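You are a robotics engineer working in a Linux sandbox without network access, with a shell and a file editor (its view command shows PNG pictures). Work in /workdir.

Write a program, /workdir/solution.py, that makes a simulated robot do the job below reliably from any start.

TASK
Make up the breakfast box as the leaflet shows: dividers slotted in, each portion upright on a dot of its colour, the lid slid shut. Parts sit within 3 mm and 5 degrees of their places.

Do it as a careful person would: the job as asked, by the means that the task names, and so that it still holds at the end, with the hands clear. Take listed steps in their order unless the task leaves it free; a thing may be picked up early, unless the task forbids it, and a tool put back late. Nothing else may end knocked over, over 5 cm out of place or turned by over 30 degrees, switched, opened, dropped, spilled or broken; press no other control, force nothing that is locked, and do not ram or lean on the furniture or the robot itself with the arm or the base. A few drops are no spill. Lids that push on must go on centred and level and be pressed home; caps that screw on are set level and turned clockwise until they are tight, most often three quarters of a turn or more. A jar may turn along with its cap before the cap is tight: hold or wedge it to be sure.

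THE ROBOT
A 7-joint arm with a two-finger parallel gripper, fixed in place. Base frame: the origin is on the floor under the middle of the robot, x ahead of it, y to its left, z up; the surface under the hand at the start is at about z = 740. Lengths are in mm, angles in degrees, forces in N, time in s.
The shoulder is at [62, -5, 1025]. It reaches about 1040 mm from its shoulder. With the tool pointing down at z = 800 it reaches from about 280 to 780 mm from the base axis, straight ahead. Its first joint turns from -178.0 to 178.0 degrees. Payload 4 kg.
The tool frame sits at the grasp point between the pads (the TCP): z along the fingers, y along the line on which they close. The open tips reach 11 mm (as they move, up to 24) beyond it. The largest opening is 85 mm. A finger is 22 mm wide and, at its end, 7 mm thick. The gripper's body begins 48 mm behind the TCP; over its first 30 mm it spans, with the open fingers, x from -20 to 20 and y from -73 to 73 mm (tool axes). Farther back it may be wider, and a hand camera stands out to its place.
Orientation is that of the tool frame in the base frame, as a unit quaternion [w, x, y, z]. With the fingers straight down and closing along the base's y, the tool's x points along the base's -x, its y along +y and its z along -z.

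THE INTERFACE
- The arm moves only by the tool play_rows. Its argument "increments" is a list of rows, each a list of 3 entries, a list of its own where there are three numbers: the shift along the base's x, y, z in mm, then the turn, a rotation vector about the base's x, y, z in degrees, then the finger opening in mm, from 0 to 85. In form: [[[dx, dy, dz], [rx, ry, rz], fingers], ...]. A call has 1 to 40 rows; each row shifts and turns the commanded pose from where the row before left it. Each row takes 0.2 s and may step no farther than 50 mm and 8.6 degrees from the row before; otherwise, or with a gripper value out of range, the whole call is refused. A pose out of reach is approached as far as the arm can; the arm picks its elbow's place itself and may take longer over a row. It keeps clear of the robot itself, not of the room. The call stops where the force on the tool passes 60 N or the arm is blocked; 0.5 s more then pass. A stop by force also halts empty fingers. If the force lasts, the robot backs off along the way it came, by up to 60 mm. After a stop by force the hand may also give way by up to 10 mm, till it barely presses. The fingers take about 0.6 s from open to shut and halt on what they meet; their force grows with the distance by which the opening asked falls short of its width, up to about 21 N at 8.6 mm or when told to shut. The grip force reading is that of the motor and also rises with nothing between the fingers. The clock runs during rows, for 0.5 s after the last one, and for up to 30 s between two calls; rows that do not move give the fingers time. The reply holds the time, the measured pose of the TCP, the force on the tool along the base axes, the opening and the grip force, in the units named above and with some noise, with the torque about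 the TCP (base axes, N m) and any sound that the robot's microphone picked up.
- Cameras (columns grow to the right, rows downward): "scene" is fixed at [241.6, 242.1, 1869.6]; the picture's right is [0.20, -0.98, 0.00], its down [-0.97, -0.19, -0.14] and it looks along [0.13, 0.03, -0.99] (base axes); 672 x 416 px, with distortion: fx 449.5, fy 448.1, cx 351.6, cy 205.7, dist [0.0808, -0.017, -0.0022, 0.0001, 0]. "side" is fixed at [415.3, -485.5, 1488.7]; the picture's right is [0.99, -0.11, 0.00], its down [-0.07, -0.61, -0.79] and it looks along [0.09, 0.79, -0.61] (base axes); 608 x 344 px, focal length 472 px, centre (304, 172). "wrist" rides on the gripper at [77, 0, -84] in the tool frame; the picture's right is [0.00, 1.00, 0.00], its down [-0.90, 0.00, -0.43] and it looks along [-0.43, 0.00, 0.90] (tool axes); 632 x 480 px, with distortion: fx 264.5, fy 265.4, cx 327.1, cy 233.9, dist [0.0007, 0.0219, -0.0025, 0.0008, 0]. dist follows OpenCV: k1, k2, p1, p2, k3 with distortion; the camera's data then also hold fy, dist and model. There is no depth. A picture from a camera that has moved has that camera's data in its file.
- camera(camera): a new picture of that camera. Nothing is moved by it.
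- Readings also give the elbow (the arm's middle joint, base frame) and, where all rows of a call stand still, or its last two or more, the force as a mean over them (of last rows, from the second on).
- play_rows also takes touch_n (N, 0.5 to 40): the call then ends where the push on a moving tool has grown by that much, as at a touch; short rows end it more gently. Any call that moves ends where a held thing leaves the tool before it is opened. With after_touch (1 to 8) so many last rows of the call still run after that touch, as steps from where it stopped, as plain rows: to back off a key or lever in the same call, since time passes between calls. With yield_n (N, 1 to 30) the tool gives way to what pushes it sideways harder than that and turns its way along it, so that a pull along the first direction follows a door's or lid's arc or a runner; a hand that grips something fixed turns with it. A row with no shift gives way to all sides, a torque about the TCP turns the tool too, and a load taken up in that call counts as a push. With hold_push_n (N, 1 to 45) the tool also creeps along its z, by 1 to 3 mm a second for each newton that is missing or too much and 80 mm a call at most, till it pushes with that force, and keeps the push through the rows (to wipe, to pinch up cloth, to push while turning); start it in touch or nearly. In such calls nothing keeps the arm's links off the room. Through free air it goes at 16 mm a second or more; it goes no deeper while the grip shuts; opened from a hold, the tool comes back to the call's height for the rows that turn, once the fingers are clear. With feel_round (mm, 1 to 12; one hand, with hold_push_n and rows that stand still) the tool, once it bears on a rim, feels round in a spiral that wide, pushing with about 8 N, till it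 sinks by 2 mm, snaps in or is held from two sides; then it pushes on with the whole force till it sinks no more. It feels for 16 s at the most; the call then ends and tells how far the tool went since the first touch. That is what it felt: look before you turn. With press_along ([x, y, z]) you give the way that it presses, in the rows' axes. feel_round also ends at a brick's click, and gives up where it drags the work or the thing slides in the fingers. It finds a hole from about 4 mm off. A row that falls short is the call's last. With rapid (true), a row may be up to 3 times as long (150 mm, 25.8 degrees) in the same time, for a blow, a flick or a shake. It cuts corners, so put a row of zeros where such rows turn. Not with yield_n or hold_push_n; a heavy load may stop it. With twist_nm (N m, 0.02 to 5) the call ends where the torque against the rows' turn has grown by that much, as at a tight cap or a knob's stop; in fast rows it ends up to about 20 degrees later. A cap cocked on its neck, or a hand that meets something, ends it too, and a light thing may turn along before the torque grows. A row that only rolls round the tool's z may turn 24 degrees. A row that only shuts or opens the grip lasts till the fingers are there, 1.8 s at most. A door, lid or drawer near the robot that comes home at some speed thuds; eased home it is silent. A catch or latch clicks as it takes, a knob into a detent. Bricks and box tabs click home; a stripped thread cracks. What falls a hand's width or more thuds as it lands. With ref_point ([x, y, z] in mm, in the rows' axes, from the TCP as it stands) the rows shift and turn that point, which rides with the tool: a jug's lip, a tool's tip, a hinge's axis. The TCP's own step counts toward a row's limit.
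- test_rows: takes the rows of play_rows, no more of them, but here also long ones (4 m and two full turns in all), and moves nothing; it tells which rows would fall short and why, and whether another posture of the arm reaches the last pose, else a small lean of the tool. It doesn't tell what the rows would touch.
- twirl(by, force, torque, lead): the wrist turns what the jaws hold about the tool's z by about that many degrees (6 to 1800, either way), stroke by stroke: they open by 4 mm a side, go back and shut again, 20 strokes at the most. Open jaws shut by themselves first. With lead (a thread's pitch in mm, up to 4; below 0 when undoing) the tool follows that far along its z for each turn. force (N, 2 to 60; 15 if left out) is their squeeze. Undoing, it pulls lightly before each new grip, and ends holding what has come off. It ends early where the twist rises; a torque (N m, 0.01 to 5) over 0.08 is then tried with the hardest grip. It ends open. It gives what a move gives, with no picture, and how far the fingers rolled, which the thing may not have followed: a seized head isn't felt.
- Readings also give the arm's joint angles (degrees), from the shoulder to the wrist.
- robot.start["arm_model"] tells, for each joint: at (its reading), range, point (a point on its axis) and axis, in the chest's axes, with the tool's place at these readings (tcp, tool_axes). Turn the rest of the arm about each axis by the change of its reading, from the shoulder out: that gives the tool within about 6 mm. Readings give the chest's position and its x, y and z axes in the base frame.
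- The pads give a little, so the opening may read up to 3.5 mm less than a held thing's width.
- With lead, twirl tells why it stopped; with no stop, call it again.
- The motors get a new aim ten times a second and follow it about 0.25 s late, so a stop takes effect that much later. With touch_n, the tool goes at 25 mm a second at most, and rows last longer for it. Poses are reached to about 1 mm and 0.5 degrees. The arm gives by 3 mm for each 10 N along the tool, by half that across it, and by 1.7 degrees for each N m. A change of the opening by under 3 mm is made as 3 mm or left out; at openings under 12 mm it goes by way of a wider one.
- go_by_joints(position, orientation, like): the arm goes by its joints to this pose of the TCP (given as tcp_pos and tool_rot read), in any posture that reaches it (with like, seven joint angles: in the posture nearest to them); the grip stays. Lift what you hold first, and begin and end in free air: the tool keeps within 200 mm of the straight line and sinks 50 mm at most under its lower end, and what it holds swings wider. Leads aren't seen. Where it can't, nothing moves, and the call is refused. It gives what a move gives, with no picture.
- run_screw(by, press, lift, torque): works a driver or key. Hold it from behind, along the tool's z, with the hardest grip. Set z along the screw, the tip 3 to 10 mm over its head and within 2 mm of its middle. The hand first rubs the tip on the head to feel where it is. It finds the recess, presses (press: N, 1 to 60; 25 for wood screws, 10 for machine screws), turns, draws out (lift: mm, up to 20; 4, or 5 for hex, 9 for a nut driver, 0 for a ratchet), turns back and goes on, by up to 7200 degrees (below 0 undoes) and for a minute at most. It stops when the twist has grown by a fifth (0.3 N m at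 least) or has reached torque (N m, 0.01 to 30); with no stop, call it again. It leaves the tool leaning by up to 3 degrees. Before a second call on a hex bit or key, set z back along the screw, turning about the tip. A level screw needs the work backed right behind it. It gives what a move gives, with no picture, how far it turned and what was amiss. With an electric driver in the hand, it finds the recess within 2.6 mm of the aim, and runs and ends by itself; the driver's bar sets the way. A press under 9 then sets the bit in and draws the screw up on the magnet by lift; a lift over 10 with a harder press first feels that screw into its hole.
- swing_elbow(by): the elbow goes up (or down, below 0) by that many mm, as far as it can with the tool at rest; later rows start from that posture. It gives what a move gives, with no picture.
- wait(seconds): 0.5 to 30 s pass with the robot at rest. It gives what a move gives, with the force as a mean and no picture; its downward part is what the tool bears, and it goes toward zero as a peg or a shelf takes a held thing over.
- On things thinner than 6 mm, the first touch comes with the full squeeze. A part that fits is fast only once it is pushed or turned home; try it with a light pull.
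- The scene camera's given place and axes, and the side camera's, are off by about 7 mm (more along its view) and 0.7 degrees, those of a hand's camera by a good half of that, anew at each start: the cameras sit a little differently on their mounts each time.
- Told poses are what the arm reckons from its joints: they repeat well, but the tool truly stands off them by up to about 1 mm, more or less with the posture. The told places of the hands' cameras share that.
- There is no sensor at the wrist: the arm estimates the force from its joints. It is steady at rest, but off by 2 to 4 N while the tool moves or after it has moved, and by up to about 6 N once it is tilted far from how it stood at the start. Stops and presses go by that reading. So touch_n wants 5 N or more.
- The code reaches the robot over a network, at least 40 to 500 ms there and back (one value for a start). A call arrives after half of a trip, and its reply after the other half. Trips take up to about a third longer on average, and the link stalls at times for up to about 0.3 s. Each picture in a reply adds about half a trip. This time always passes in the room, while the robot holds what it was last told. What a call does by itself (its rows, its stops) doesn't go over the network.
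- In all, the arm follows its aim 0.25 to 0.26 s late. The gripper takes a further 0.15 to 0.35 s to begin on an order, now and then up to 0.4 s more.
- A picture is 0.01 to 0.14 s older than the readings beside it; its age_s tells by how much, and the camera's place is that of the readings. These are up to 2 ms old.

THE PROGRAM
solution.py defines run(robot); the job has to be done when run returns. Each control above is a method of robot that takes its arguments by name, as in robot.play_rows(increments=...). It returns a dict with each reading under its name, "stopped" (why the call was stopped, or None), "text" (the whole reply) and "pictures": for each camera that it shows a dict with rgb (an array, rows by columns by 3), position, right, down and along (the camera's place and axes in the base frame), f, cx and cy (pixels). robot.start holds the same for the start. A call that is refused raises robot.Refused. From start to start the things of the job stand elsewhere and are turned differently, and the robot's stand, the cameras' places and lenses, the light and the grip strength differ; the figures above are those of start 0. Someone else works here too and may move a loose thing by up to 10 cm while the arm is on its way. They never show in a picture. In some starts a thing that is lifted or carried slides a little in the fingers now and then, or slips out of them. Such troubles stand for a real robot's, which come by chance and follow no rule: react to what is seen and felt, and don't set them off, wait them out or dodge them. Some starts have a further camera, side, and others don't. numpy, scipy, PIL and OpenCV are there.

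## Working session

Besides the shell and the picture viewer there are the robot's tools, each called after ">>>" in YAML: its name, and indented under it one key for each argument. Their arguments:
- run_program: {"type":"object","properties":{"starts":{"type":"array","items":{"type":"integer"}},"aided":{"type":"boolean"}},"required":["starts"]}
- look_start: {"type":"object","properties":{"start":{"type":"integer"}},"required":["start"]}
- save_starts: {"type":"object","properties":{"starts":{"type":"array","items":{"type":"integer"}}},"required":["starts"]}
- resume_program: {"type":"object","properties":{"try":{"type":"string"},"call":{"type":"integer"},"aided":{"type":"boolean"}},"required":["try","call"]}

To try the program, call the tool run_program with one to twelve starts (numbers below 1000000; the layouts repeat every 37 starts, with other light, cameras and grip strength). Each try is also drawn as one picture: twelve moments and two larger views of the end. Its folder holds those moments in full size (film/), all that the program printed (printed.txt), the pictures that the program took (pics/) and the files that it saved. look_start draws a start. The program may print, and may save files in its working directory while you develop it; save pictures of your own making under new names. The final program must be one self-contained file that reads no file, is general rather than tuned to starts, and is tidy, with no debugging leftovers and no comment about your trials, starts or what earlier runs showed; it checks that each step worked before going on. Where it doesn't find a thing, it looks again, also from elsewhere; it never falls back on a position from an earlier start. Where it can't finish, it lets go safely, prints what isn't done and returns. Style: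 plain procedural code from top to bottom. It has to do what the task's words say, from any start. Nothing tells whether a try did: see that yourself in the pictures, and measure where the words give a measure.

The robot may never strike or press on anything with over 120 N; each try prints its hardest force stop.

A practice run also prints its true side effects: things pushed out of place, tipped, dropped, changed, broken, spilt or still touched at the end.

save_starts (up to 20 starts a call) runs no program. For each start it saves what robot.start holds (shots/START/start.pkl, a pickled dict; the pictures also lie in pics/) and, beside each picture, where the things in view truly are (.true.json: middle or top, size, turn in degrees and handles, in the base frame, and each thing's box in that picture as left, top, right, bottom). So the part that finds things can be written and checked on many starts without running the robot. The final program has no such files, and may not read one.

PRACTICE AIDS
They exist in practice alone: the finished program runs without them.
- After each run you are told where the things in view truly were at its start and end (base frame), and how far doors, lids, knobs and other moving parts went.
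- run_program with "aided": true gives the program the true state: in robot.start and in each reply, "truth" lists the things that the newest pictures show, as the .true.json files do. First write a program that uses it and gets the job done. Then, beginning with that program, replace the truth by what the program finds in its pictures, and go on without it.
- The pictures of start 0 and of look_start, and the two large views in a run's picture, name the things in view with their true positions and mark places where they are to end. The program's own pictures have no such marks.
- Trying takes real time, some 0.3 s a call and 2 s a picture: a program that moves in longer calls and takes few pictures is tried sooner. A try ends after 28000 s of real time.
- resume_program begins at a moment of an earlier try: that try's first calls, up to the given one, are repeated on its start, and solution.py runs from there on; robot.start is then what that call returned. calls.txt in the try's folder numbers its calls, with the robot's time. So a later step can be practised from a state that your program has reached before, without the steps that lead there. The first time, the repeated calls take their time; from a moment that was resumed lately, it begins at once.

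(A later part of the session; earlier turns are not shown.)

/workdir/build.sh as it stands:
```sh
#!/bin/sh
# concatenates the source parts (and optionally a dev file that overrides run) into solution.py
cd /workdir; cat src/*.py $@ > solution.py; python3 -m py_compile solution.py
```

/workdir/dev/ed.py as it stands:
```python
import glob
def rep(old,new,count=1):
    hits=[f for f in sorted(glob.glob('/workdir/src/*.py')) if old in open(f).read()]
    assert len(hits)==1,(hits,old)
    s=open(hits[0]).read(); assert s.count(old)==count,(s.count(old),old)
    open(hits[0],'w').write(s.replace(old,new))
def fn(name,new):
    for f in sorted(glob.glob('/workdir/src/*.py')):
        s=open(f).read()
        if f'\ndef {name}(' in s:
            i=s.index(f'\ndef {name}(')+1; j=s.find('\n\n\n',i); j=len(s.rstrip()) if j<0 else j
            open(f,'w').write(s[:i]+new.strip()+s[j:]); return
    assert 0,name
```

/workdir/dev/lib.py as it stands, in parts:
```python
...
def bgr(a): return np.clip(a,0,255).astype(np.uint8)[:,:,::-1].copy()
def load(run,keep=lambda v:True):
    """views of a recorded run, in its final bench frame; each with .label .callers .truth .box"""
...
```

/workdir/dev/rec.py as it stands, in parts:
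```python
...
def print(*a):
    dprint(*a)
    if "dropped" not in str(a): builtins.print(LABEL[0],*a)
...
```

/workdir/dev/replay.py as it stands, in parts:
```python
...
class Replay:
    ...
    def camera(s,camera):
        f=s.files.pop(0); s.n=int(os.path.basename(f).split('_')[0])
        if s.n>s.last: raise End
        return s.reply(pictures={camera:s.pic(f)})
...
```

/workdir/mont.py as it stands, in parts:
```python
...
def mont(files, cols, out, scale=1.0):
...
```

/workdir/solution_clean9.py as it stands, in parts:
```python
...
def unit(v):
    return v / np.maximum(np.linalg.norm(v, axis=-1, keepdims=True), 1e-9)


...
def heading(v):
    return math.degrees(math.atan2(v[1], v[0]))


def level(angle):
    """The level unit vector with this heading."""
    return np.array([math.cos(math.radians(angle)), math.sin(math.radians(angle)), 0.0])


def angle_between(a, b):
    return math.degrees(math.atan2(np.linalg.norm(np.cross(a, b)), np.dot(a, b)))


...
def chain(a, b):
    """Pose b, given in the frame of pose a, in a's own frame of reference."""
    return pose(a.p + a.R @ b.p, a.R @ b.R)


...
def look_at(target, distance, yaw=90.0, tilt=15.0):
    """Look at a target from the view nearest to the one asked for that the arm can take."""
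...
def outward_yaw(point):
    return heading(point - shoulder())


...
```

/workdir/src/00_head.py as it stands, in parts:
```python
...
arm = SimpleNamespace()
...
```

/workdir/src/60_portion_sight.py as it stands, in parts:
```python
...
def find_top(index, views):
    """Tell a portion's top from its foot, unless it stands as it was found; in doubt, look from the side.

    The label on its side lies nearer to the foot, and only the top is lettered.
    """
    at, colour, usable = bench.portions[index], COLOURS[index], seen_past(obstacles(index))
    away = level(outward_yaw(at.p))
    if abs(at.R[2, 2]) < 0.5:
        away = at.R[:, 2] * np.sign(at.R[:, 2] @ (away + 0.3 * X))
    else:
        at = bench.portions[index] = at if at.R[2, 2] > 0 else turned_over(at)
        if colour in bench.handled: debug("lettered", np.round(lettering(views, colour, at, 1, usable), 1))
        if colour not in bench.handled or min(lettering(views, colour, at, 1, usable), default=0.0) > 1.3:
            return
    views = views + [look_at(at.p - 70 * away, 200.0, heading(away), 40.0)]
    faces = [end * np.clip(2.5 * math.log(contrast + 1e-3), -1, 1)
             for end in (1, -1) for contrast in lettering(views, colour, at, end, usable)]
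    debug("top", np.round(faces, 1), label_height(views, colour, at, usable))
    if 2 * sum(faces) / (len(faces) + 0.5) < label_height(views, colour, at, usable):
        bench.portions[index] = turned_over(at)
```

View /workdir/v/a.png

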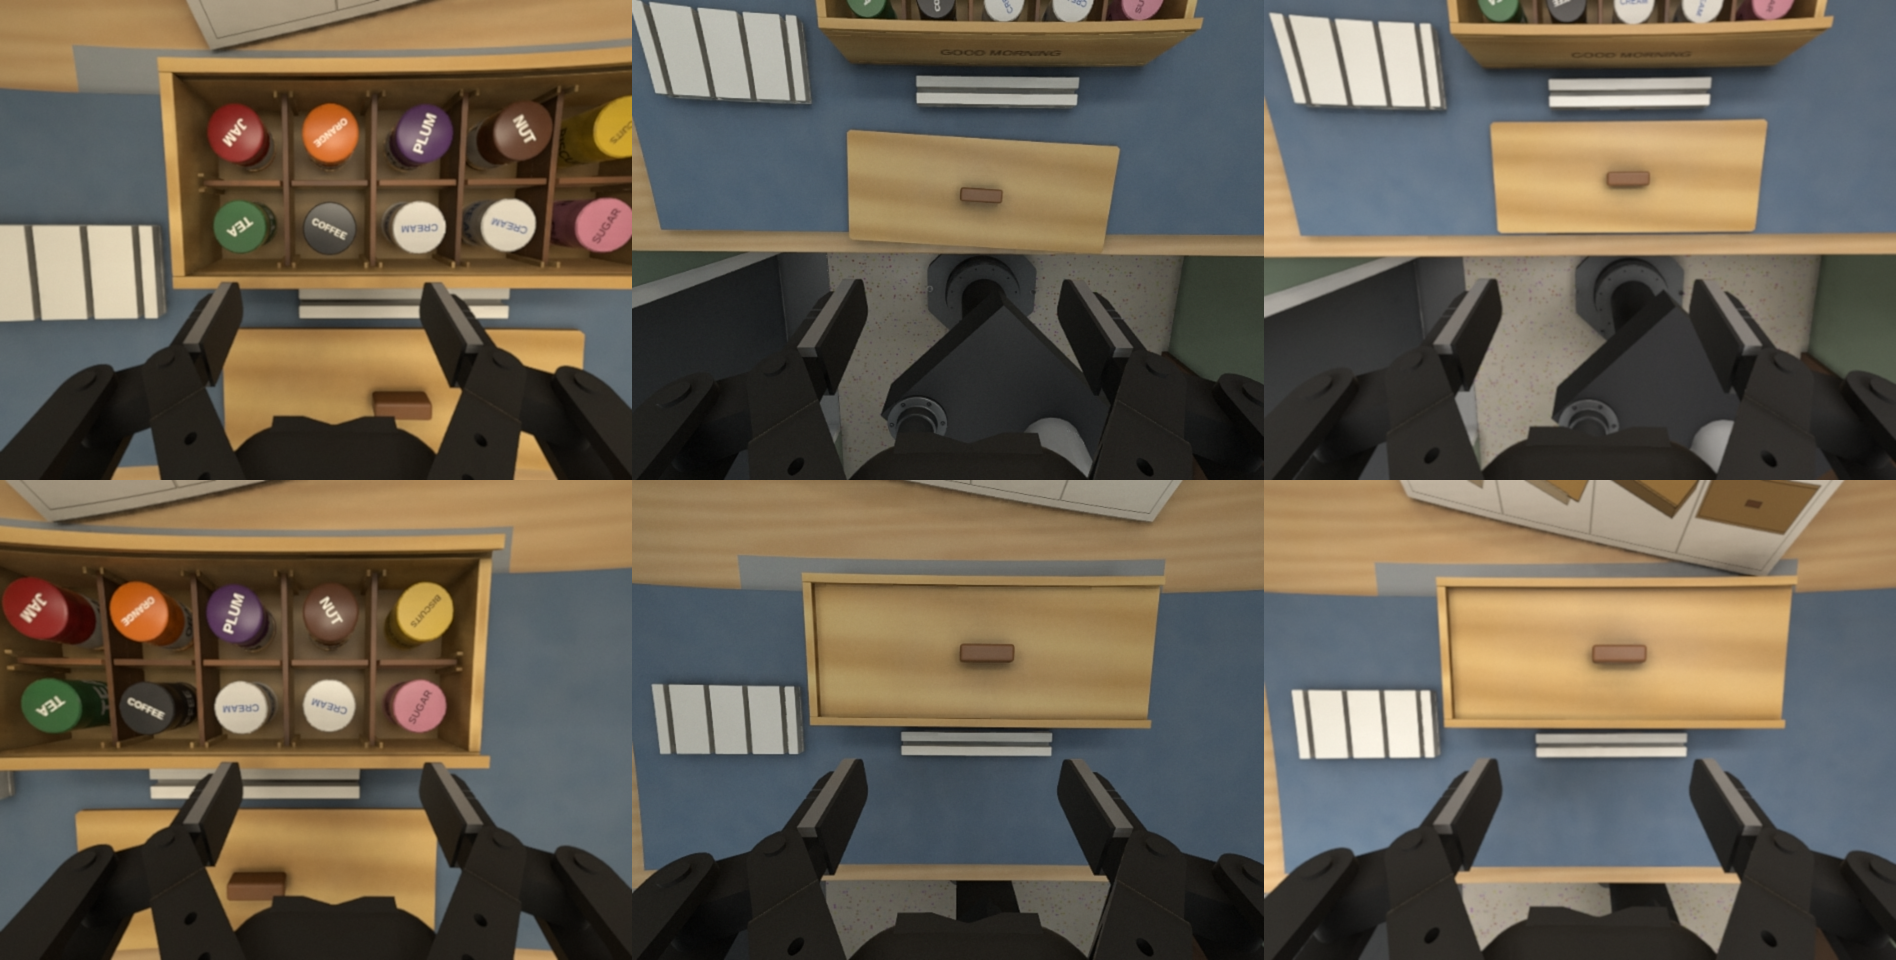

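```bash
cd /workdir && for r in runs/066_*; do echo "== ${r#runs/066_start}: $(grep -h "leaflet" $r/debug.txt | sed 's/  */ /g')"; grep -h "lettered\|top \[\|unwind\|SOUND\|lag\|Trouble\|inspect\|final\|stray" $r/debug.txt | cut -c1-100 | sed 's/  */ /g' | tr '\n' ';'; echo; done; grep -h "^\(chec\|p[0-9]\) check" runs/066_*/debug.txt | awk '{print $NF}' | sort -n | head -8 | tr '\n' ' '; echo; grep -h "^\(chec\|p[0-9]\) check" runs/066_*/debug.txt | awk '{print $3}' | sort -n | head -12 | tr '\n' ' '
```

```text
== 1034: cali leaflet [ 20. 164. -15.] -9.0 34.49
p1 top [0.8] -5.77;p1 top [1.] -5.86;p1 inspect 4 0.89 [-0.4 0. 0.1];p1 lettered [2.6 2.2 1.6];Trouble: the brown portion was missed;p3 lettered [3.3 1.7 2.1];p4 inspect 4 0.83 [ 0. -0.1 0.4];p6 lettered [6.6 4.2 2.1];p8 lettered [2.7 2.1 1.8];shut lag 1439.9 [ 3.3 2.6 -0.4] [-0.1 0. -0.1] [ 6.2 -0.8 1. ];
== 1039: cali leaflet [ 48. 184. -15.] 9.0 35.6
p5 top [-1.] 2.48;p5 top [1.] -2.65;p5 lettered [8.5 6.2 5. ];p8 lettered [3.2 3.3 3.2];
== 1040: cali leaflet [ 44. 160. -15.] 12.0 32.99
p0 top [-1.] 5.6;p0 top [1.] -5.84;p0 lettered [3.9 3. 2.6];Trouble: the green portion is no longer where it was;p8 lettered [3.1 3.3 3.3];
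== 1041: cali leaflet [164. 148. -15.] 8.0 27.89
p1 top [1.] -5.74;p1 top [0.8] -5.68;p1 lettered [2.7 1.5 2.2];p4 inspect 4 0.76 [ 0.3 -0.3 0.5];p8 lettered [3.6 3.2 3.3];
== 1042: cali leaflet [100. 164. -15.] -13.0 35.74
s3 lag 283.5 [ 2.1 -0. -10.1] [0.2 0.1 0. ] [ 0.7 -3.3 12.4];p2 top [1.] -5.87;p2 top [1.] -5.43;p2 lettered [3.2 3. 2.3];Trouble: the purple portion slipped out of the fingers;p2 stray [125.3 30.9 24.3] 0.68 180.0;p2 lettered [3.1 2.9 3. ];p5 lettered [7.3 4.2 3.2];Trouble: the black portion slipped out of the fingers;p6 lettered [7.1 4.5 4. ];p8 lettered [3.3 2.9 2.6];
== 1043: cali leaflet [ 44. 176. -15.] -6.0 35.62
p2 top [1.] -5.9;p2 inspect 3 0.0 None;Trouble: the brown portion is no longer where it was;p2 top [1.] -5.59;p2 lettered [4. 3.2 2.8];p6 top [1.] -2.82;p6 lag 885.3 [-3.1 1.5 -2.5] [ 0.1 -0.3 0.1] [-2.1 0.2 1.1];p6 top [] -2.67;p6 lettered [7.8 5.9 4.3];p8 lettered [3.5 3.6 3.6];
== 1044: cali leaflet [-32. 152. -15.] -8.0 31.87
s1 lag 178.5 [ 0.3 -0.3 -11.8] [-0. 0.1 -0. ] [ 0.9 -5.4 15.7];s1 lag 191.6 [ 0.2 -0.2 -11.8] [-0. 0.1 0. ] [ 0.9 -5.7 16.4];s2 lag 248.6 [ 0. -0.1 -11.7] [0.2 0.2 0.1] [ 1.1 -4.5 15.2];s4 lag 348.8 [ 0.3 -0.1 -11.8] [ 0.1 -0.1 -0. ] [ 1. -5.8 16.7];s4 lag 362.6 [ 0.2 -0.2 -11.8] [ 0. -0. -0.] [ 1.1 -4. 16. ];p7 top [1.] -1.73;p7 top [1.] -1.82;p7 lettered [2.4 1.1 2.4];p7 top [1. 0.2 1. 1. ] 0.0;p8 lettered [3. 1.6 2.7];
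== 1045: cali leaflet [-36. 144. -15.] -13.0 29.17
p8 lettered [3. 3.2 3.2];Trouble: the pink portion was missed;p9 lettered [2.6 2.9 2.6];
== 1046: cali leaflet [-12. 188. -15.] -9.0 35.81
Trouble: the red portion was missed;p0 lettered [3.9 3.2 2.8];p8 top [-1.] 1.32;p8 top [1.] -1.72;p8 lettered [3.4 3.6 3.4];
== 1047: cali leaflet [ 0. 188. -15.] -9.0 35.52
Trouble: the divider slipped out of the fingers;s1 lag 243.2 [ 0.3 -0.1 -11.8] [0.2 0.2 0. ] [ 1. -2.1 16.3];p5 top [-0.1] -2.78;p5 top [1.] -2.84;p5 lettered [9.1 6.3 3.9];p8 lettered [4.2 4.6 4.2];p9 lettered [3.5 4.2 3.9];
== 1048: cali leaflet [-20. 172. -15.] -3.0 35.43
s4 lag 317.5 [ 3.6 -0.9 -11.1] [ 0.1 0. -0.1] [ 1.7 -5.6 13.2];p0 lag 390.6 [ 1. 0.1 -4. ] [-0.1 -0.2 0.2] [ 0.8 -3.3 5.9];p8 lettered [3.5 3.7 3. ];Trouble: the pink portion was missed;p9 lettered [3.9 4.1 4. ];
== 1049: cali leaflet [-28. 140. -15.] -11.0 27.77
p2 top [1.] -5.53;p2 top [1.] -5.58;Trouble: the fingers met something beside the purple portion;p2 top [1.] -5.63;p2 top [1.] -5.52;Trouble: the purple portion slipped out of the fingers;p2 lettered [0.2 0.2 0.5];p2 top [-1. -1. -1. -0.5] 0.0;p2 top [1.] -5.79;p2 lettered [4.1 3.4 2.8];p8 lettered [3.8 3.7 3.8];
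1.86 2.06 2.18 2.22 2.28 2.43 2.61 2.72 
0.42 0.5 0.5 0.53 0.53 0.54 0.55 0.55 0.55 0.56 0.56 0.57 
```

```bash
cd /workdir && grep "^s[1-4]" runs/066_start1044/debug.txt | cut -c1-90 | sed 's/  */ /g' | head -24; python3 - <<'EOF'
exec(open('/workdir/dev/lib.py').read())
ims=[]
for r,i in (('066_start1044',7),('066_start1049',2)):
    V=[v for v in load(r,lambda v:'find_top' in v.callers) if v.rgb is not None]
    for v in V:
        at=v.portions[i]
        if at and abs(at.R[2,2])>0.9: print(r,unit(v.camera.p-at.p),np.linalg.norm(v.camera.p-at.p),angle_between(v.tool.R[:,2],-Z)); ims.append(bgr(v.rgb))
V=[v for v in load('066_start1044',lambda v:v.label=='s1' and 'lower_divider' in v.callers) if v.rgb is not None]
ims.append(bgr(V[1].rgb))
mont(ims,3,'v/a.png')
EOF
```

```text
s1 hover 0.82 [-0.4 0.5 0.1]
s1 end [17. 0. 22.6]
s1 slid
s1 lag 178.5 [ 0.3 -0.3 -11.8] [-0. 0.1 -0. ] [ 0.9 -5.4 15.7]
s1 levelled [-0.3 0.8 -0.4] [ 0.9 -5.4 15.7]
s1 end [17. -0. 22.2]
s1 slid
s1 lag 191.6 [ 0.2 -0.2 -11.8] [-0. 0.1 0. ] [ 0.9 -5.7 16.4]
s1 levelled [-0.6 0.1 0.3] [ 0.9 -5.7 16.4]
s1 end [17. -0. 22.5]
s1 check 0.75 [ 0. 0.3 -0.3]
s2 hover 0.81 [-0.6 -0. 0.1]
s2 end [17.8 0. 22.6]
s2 slid
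s2 lag 248.6 [ 0. -0.1 -11.7] [0.2 0.2 0.1] [ 1.1 -4.5 15.2]
s2 levelled [-0.9 0.3 -0.3] [ 1.1 -4.5 15.2]
s2 end [17.8 -0. 22.4]
s2 check 0.65 [ 0. 0.2 -0.3]
s3 hover 0.81 [-0.6 0.2 -0. ]
s3 end [17. 0. 22.6]
s3 check 0.58 [ 0. 0.2 -0.3]
s4 hover 0.69 [-0.2 0. 0.1]
s4 end [16.6 0. 22.6]
s4 slid
066_start1044 [-0.09 -0.36  0.93] 208.24677226247002 14.951135924434123
066_start1049 [-0.17 -0.33  0.93] 214.45933269529348 14.89744181206475
```

View /workdir/v/a.png

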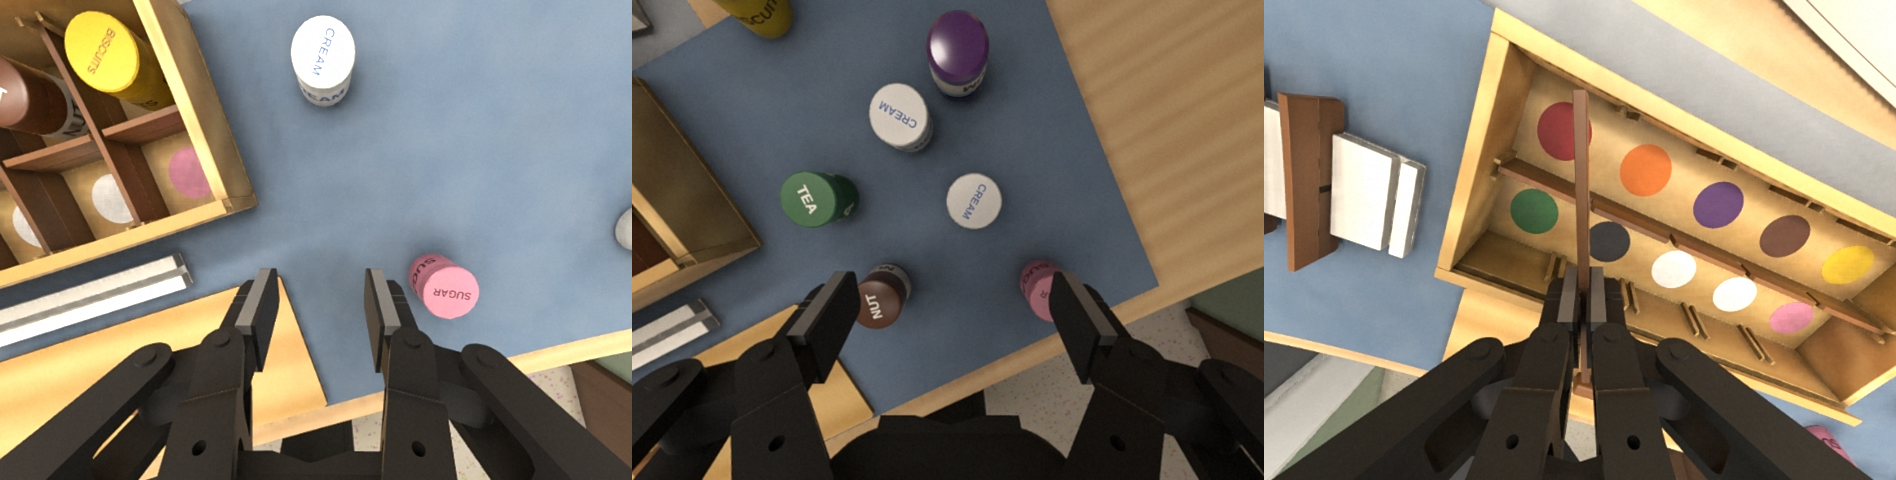

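```bash
cd /workdir && python3 - <<'EOF'
exec(open('/workdir/dev/lib.py').read())
def travel(t,opening=None): arm.t=t
def look(): return chain(arm.t,arm.mount)
for r in ('066_start1044','066_start1049','066_start1042'):
    load(r,lambda v:False); arm.shunned=[]
    for off in (0,-45,-70,-90,90):
        res=[]
        for x,y in ((220,0),(220,-200),(320,-100),(420,20),(420,-200),(520,-100),(-280,-150),(0,0)):
            p=np.array([x,y,17.]); away=level(outward_yaw(p)+off); c=look_at(p-70*away,200.,heading(away),40.); res.append(unit(c.p-p)[2])
        print(r,off,np.array(res))
EOF
```

```text
066_start1044 0 [0.94 0.99 0.94 0.91 0.94 0.91 0.94 0.94]
066_start1044 -45 [0.81 0.81 0.81 0.81 0.81 0.81 0.81 0.81]
066_start1044 -70 [0.81 0.81 0.81 0.81 0.81 0.81 0.87 0.81]
066_start1044 -90 [0.81 0.81 0.81 0.81 0.81 0.87 0.96 0.81]
066_start1044 90 [0.87 0.87 0.96 0.91 0.83 0.97 0.81 0.81]
066_start1049 0 [0.94 1.   0.96 0.94 0.98 0.94 0.94 0.94]
066_start1049 -45 [0.8  0.85 0.8  0.8  0.81 0.8  0.8  0.8 ]
066_start1049 -70 [0.8 0.8 0.8 0.8 0.8 0.8 0.8 0.8]
066_start1049 -90 [0.8  0.8  0.8  0.81 0.8  0.87 0.94 0.8 ]
066_start1049 90 [0.91 0.87 0.83 0.91 0.83 0.97 0.8  0.8 ]
066_start1042 0 [0.91 0.96 0.94 0.87 0.94 0.91 0.94 0.91]
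066_start1042 -45 [0.81 0.81 0.81 0.81 0.81 0.81 0.81 0.81]
066_start1042 -70 [0.81 0.81 0.81 0.72 0.81 0.81 0.91 0.81]
066_start1042 -90 [0.81 0.81 0.81 0.82 0.87 0.82 0.96 0.81]
066_start1042 90 [0.88 0.87 0.83 0.86 0.9  0.94 0.81 0.81]
```

```bash
cd /workdir && cat > /tmp/e.py <<'EOF'
import sys; sys.path.append('/workdir/dev')
from ed import *
rep('''    away = level(outward_yaw(at.p))
    if abs(at.R[2, 2]) < 0.5:
        away = at.R[:, 2] * np.sign(at.R[:, 2] @ (away + 0.3 * X))
    else:
''','''    if abs(at.R[2, 2]) < 0.5:
        away = at.R[:, 2] * np.sign(at.R[:, 2] @ (level(outward_yaw(at.p)) + 0.3 * X))
    else:
        away = level(outward_yaw(at.p) - 45)
''')
EOF
python3 /tmp/e.py; python3 final.py; ./build.sh dev/rec.py
```

```text
undefined set()
lines 2555 long []
```

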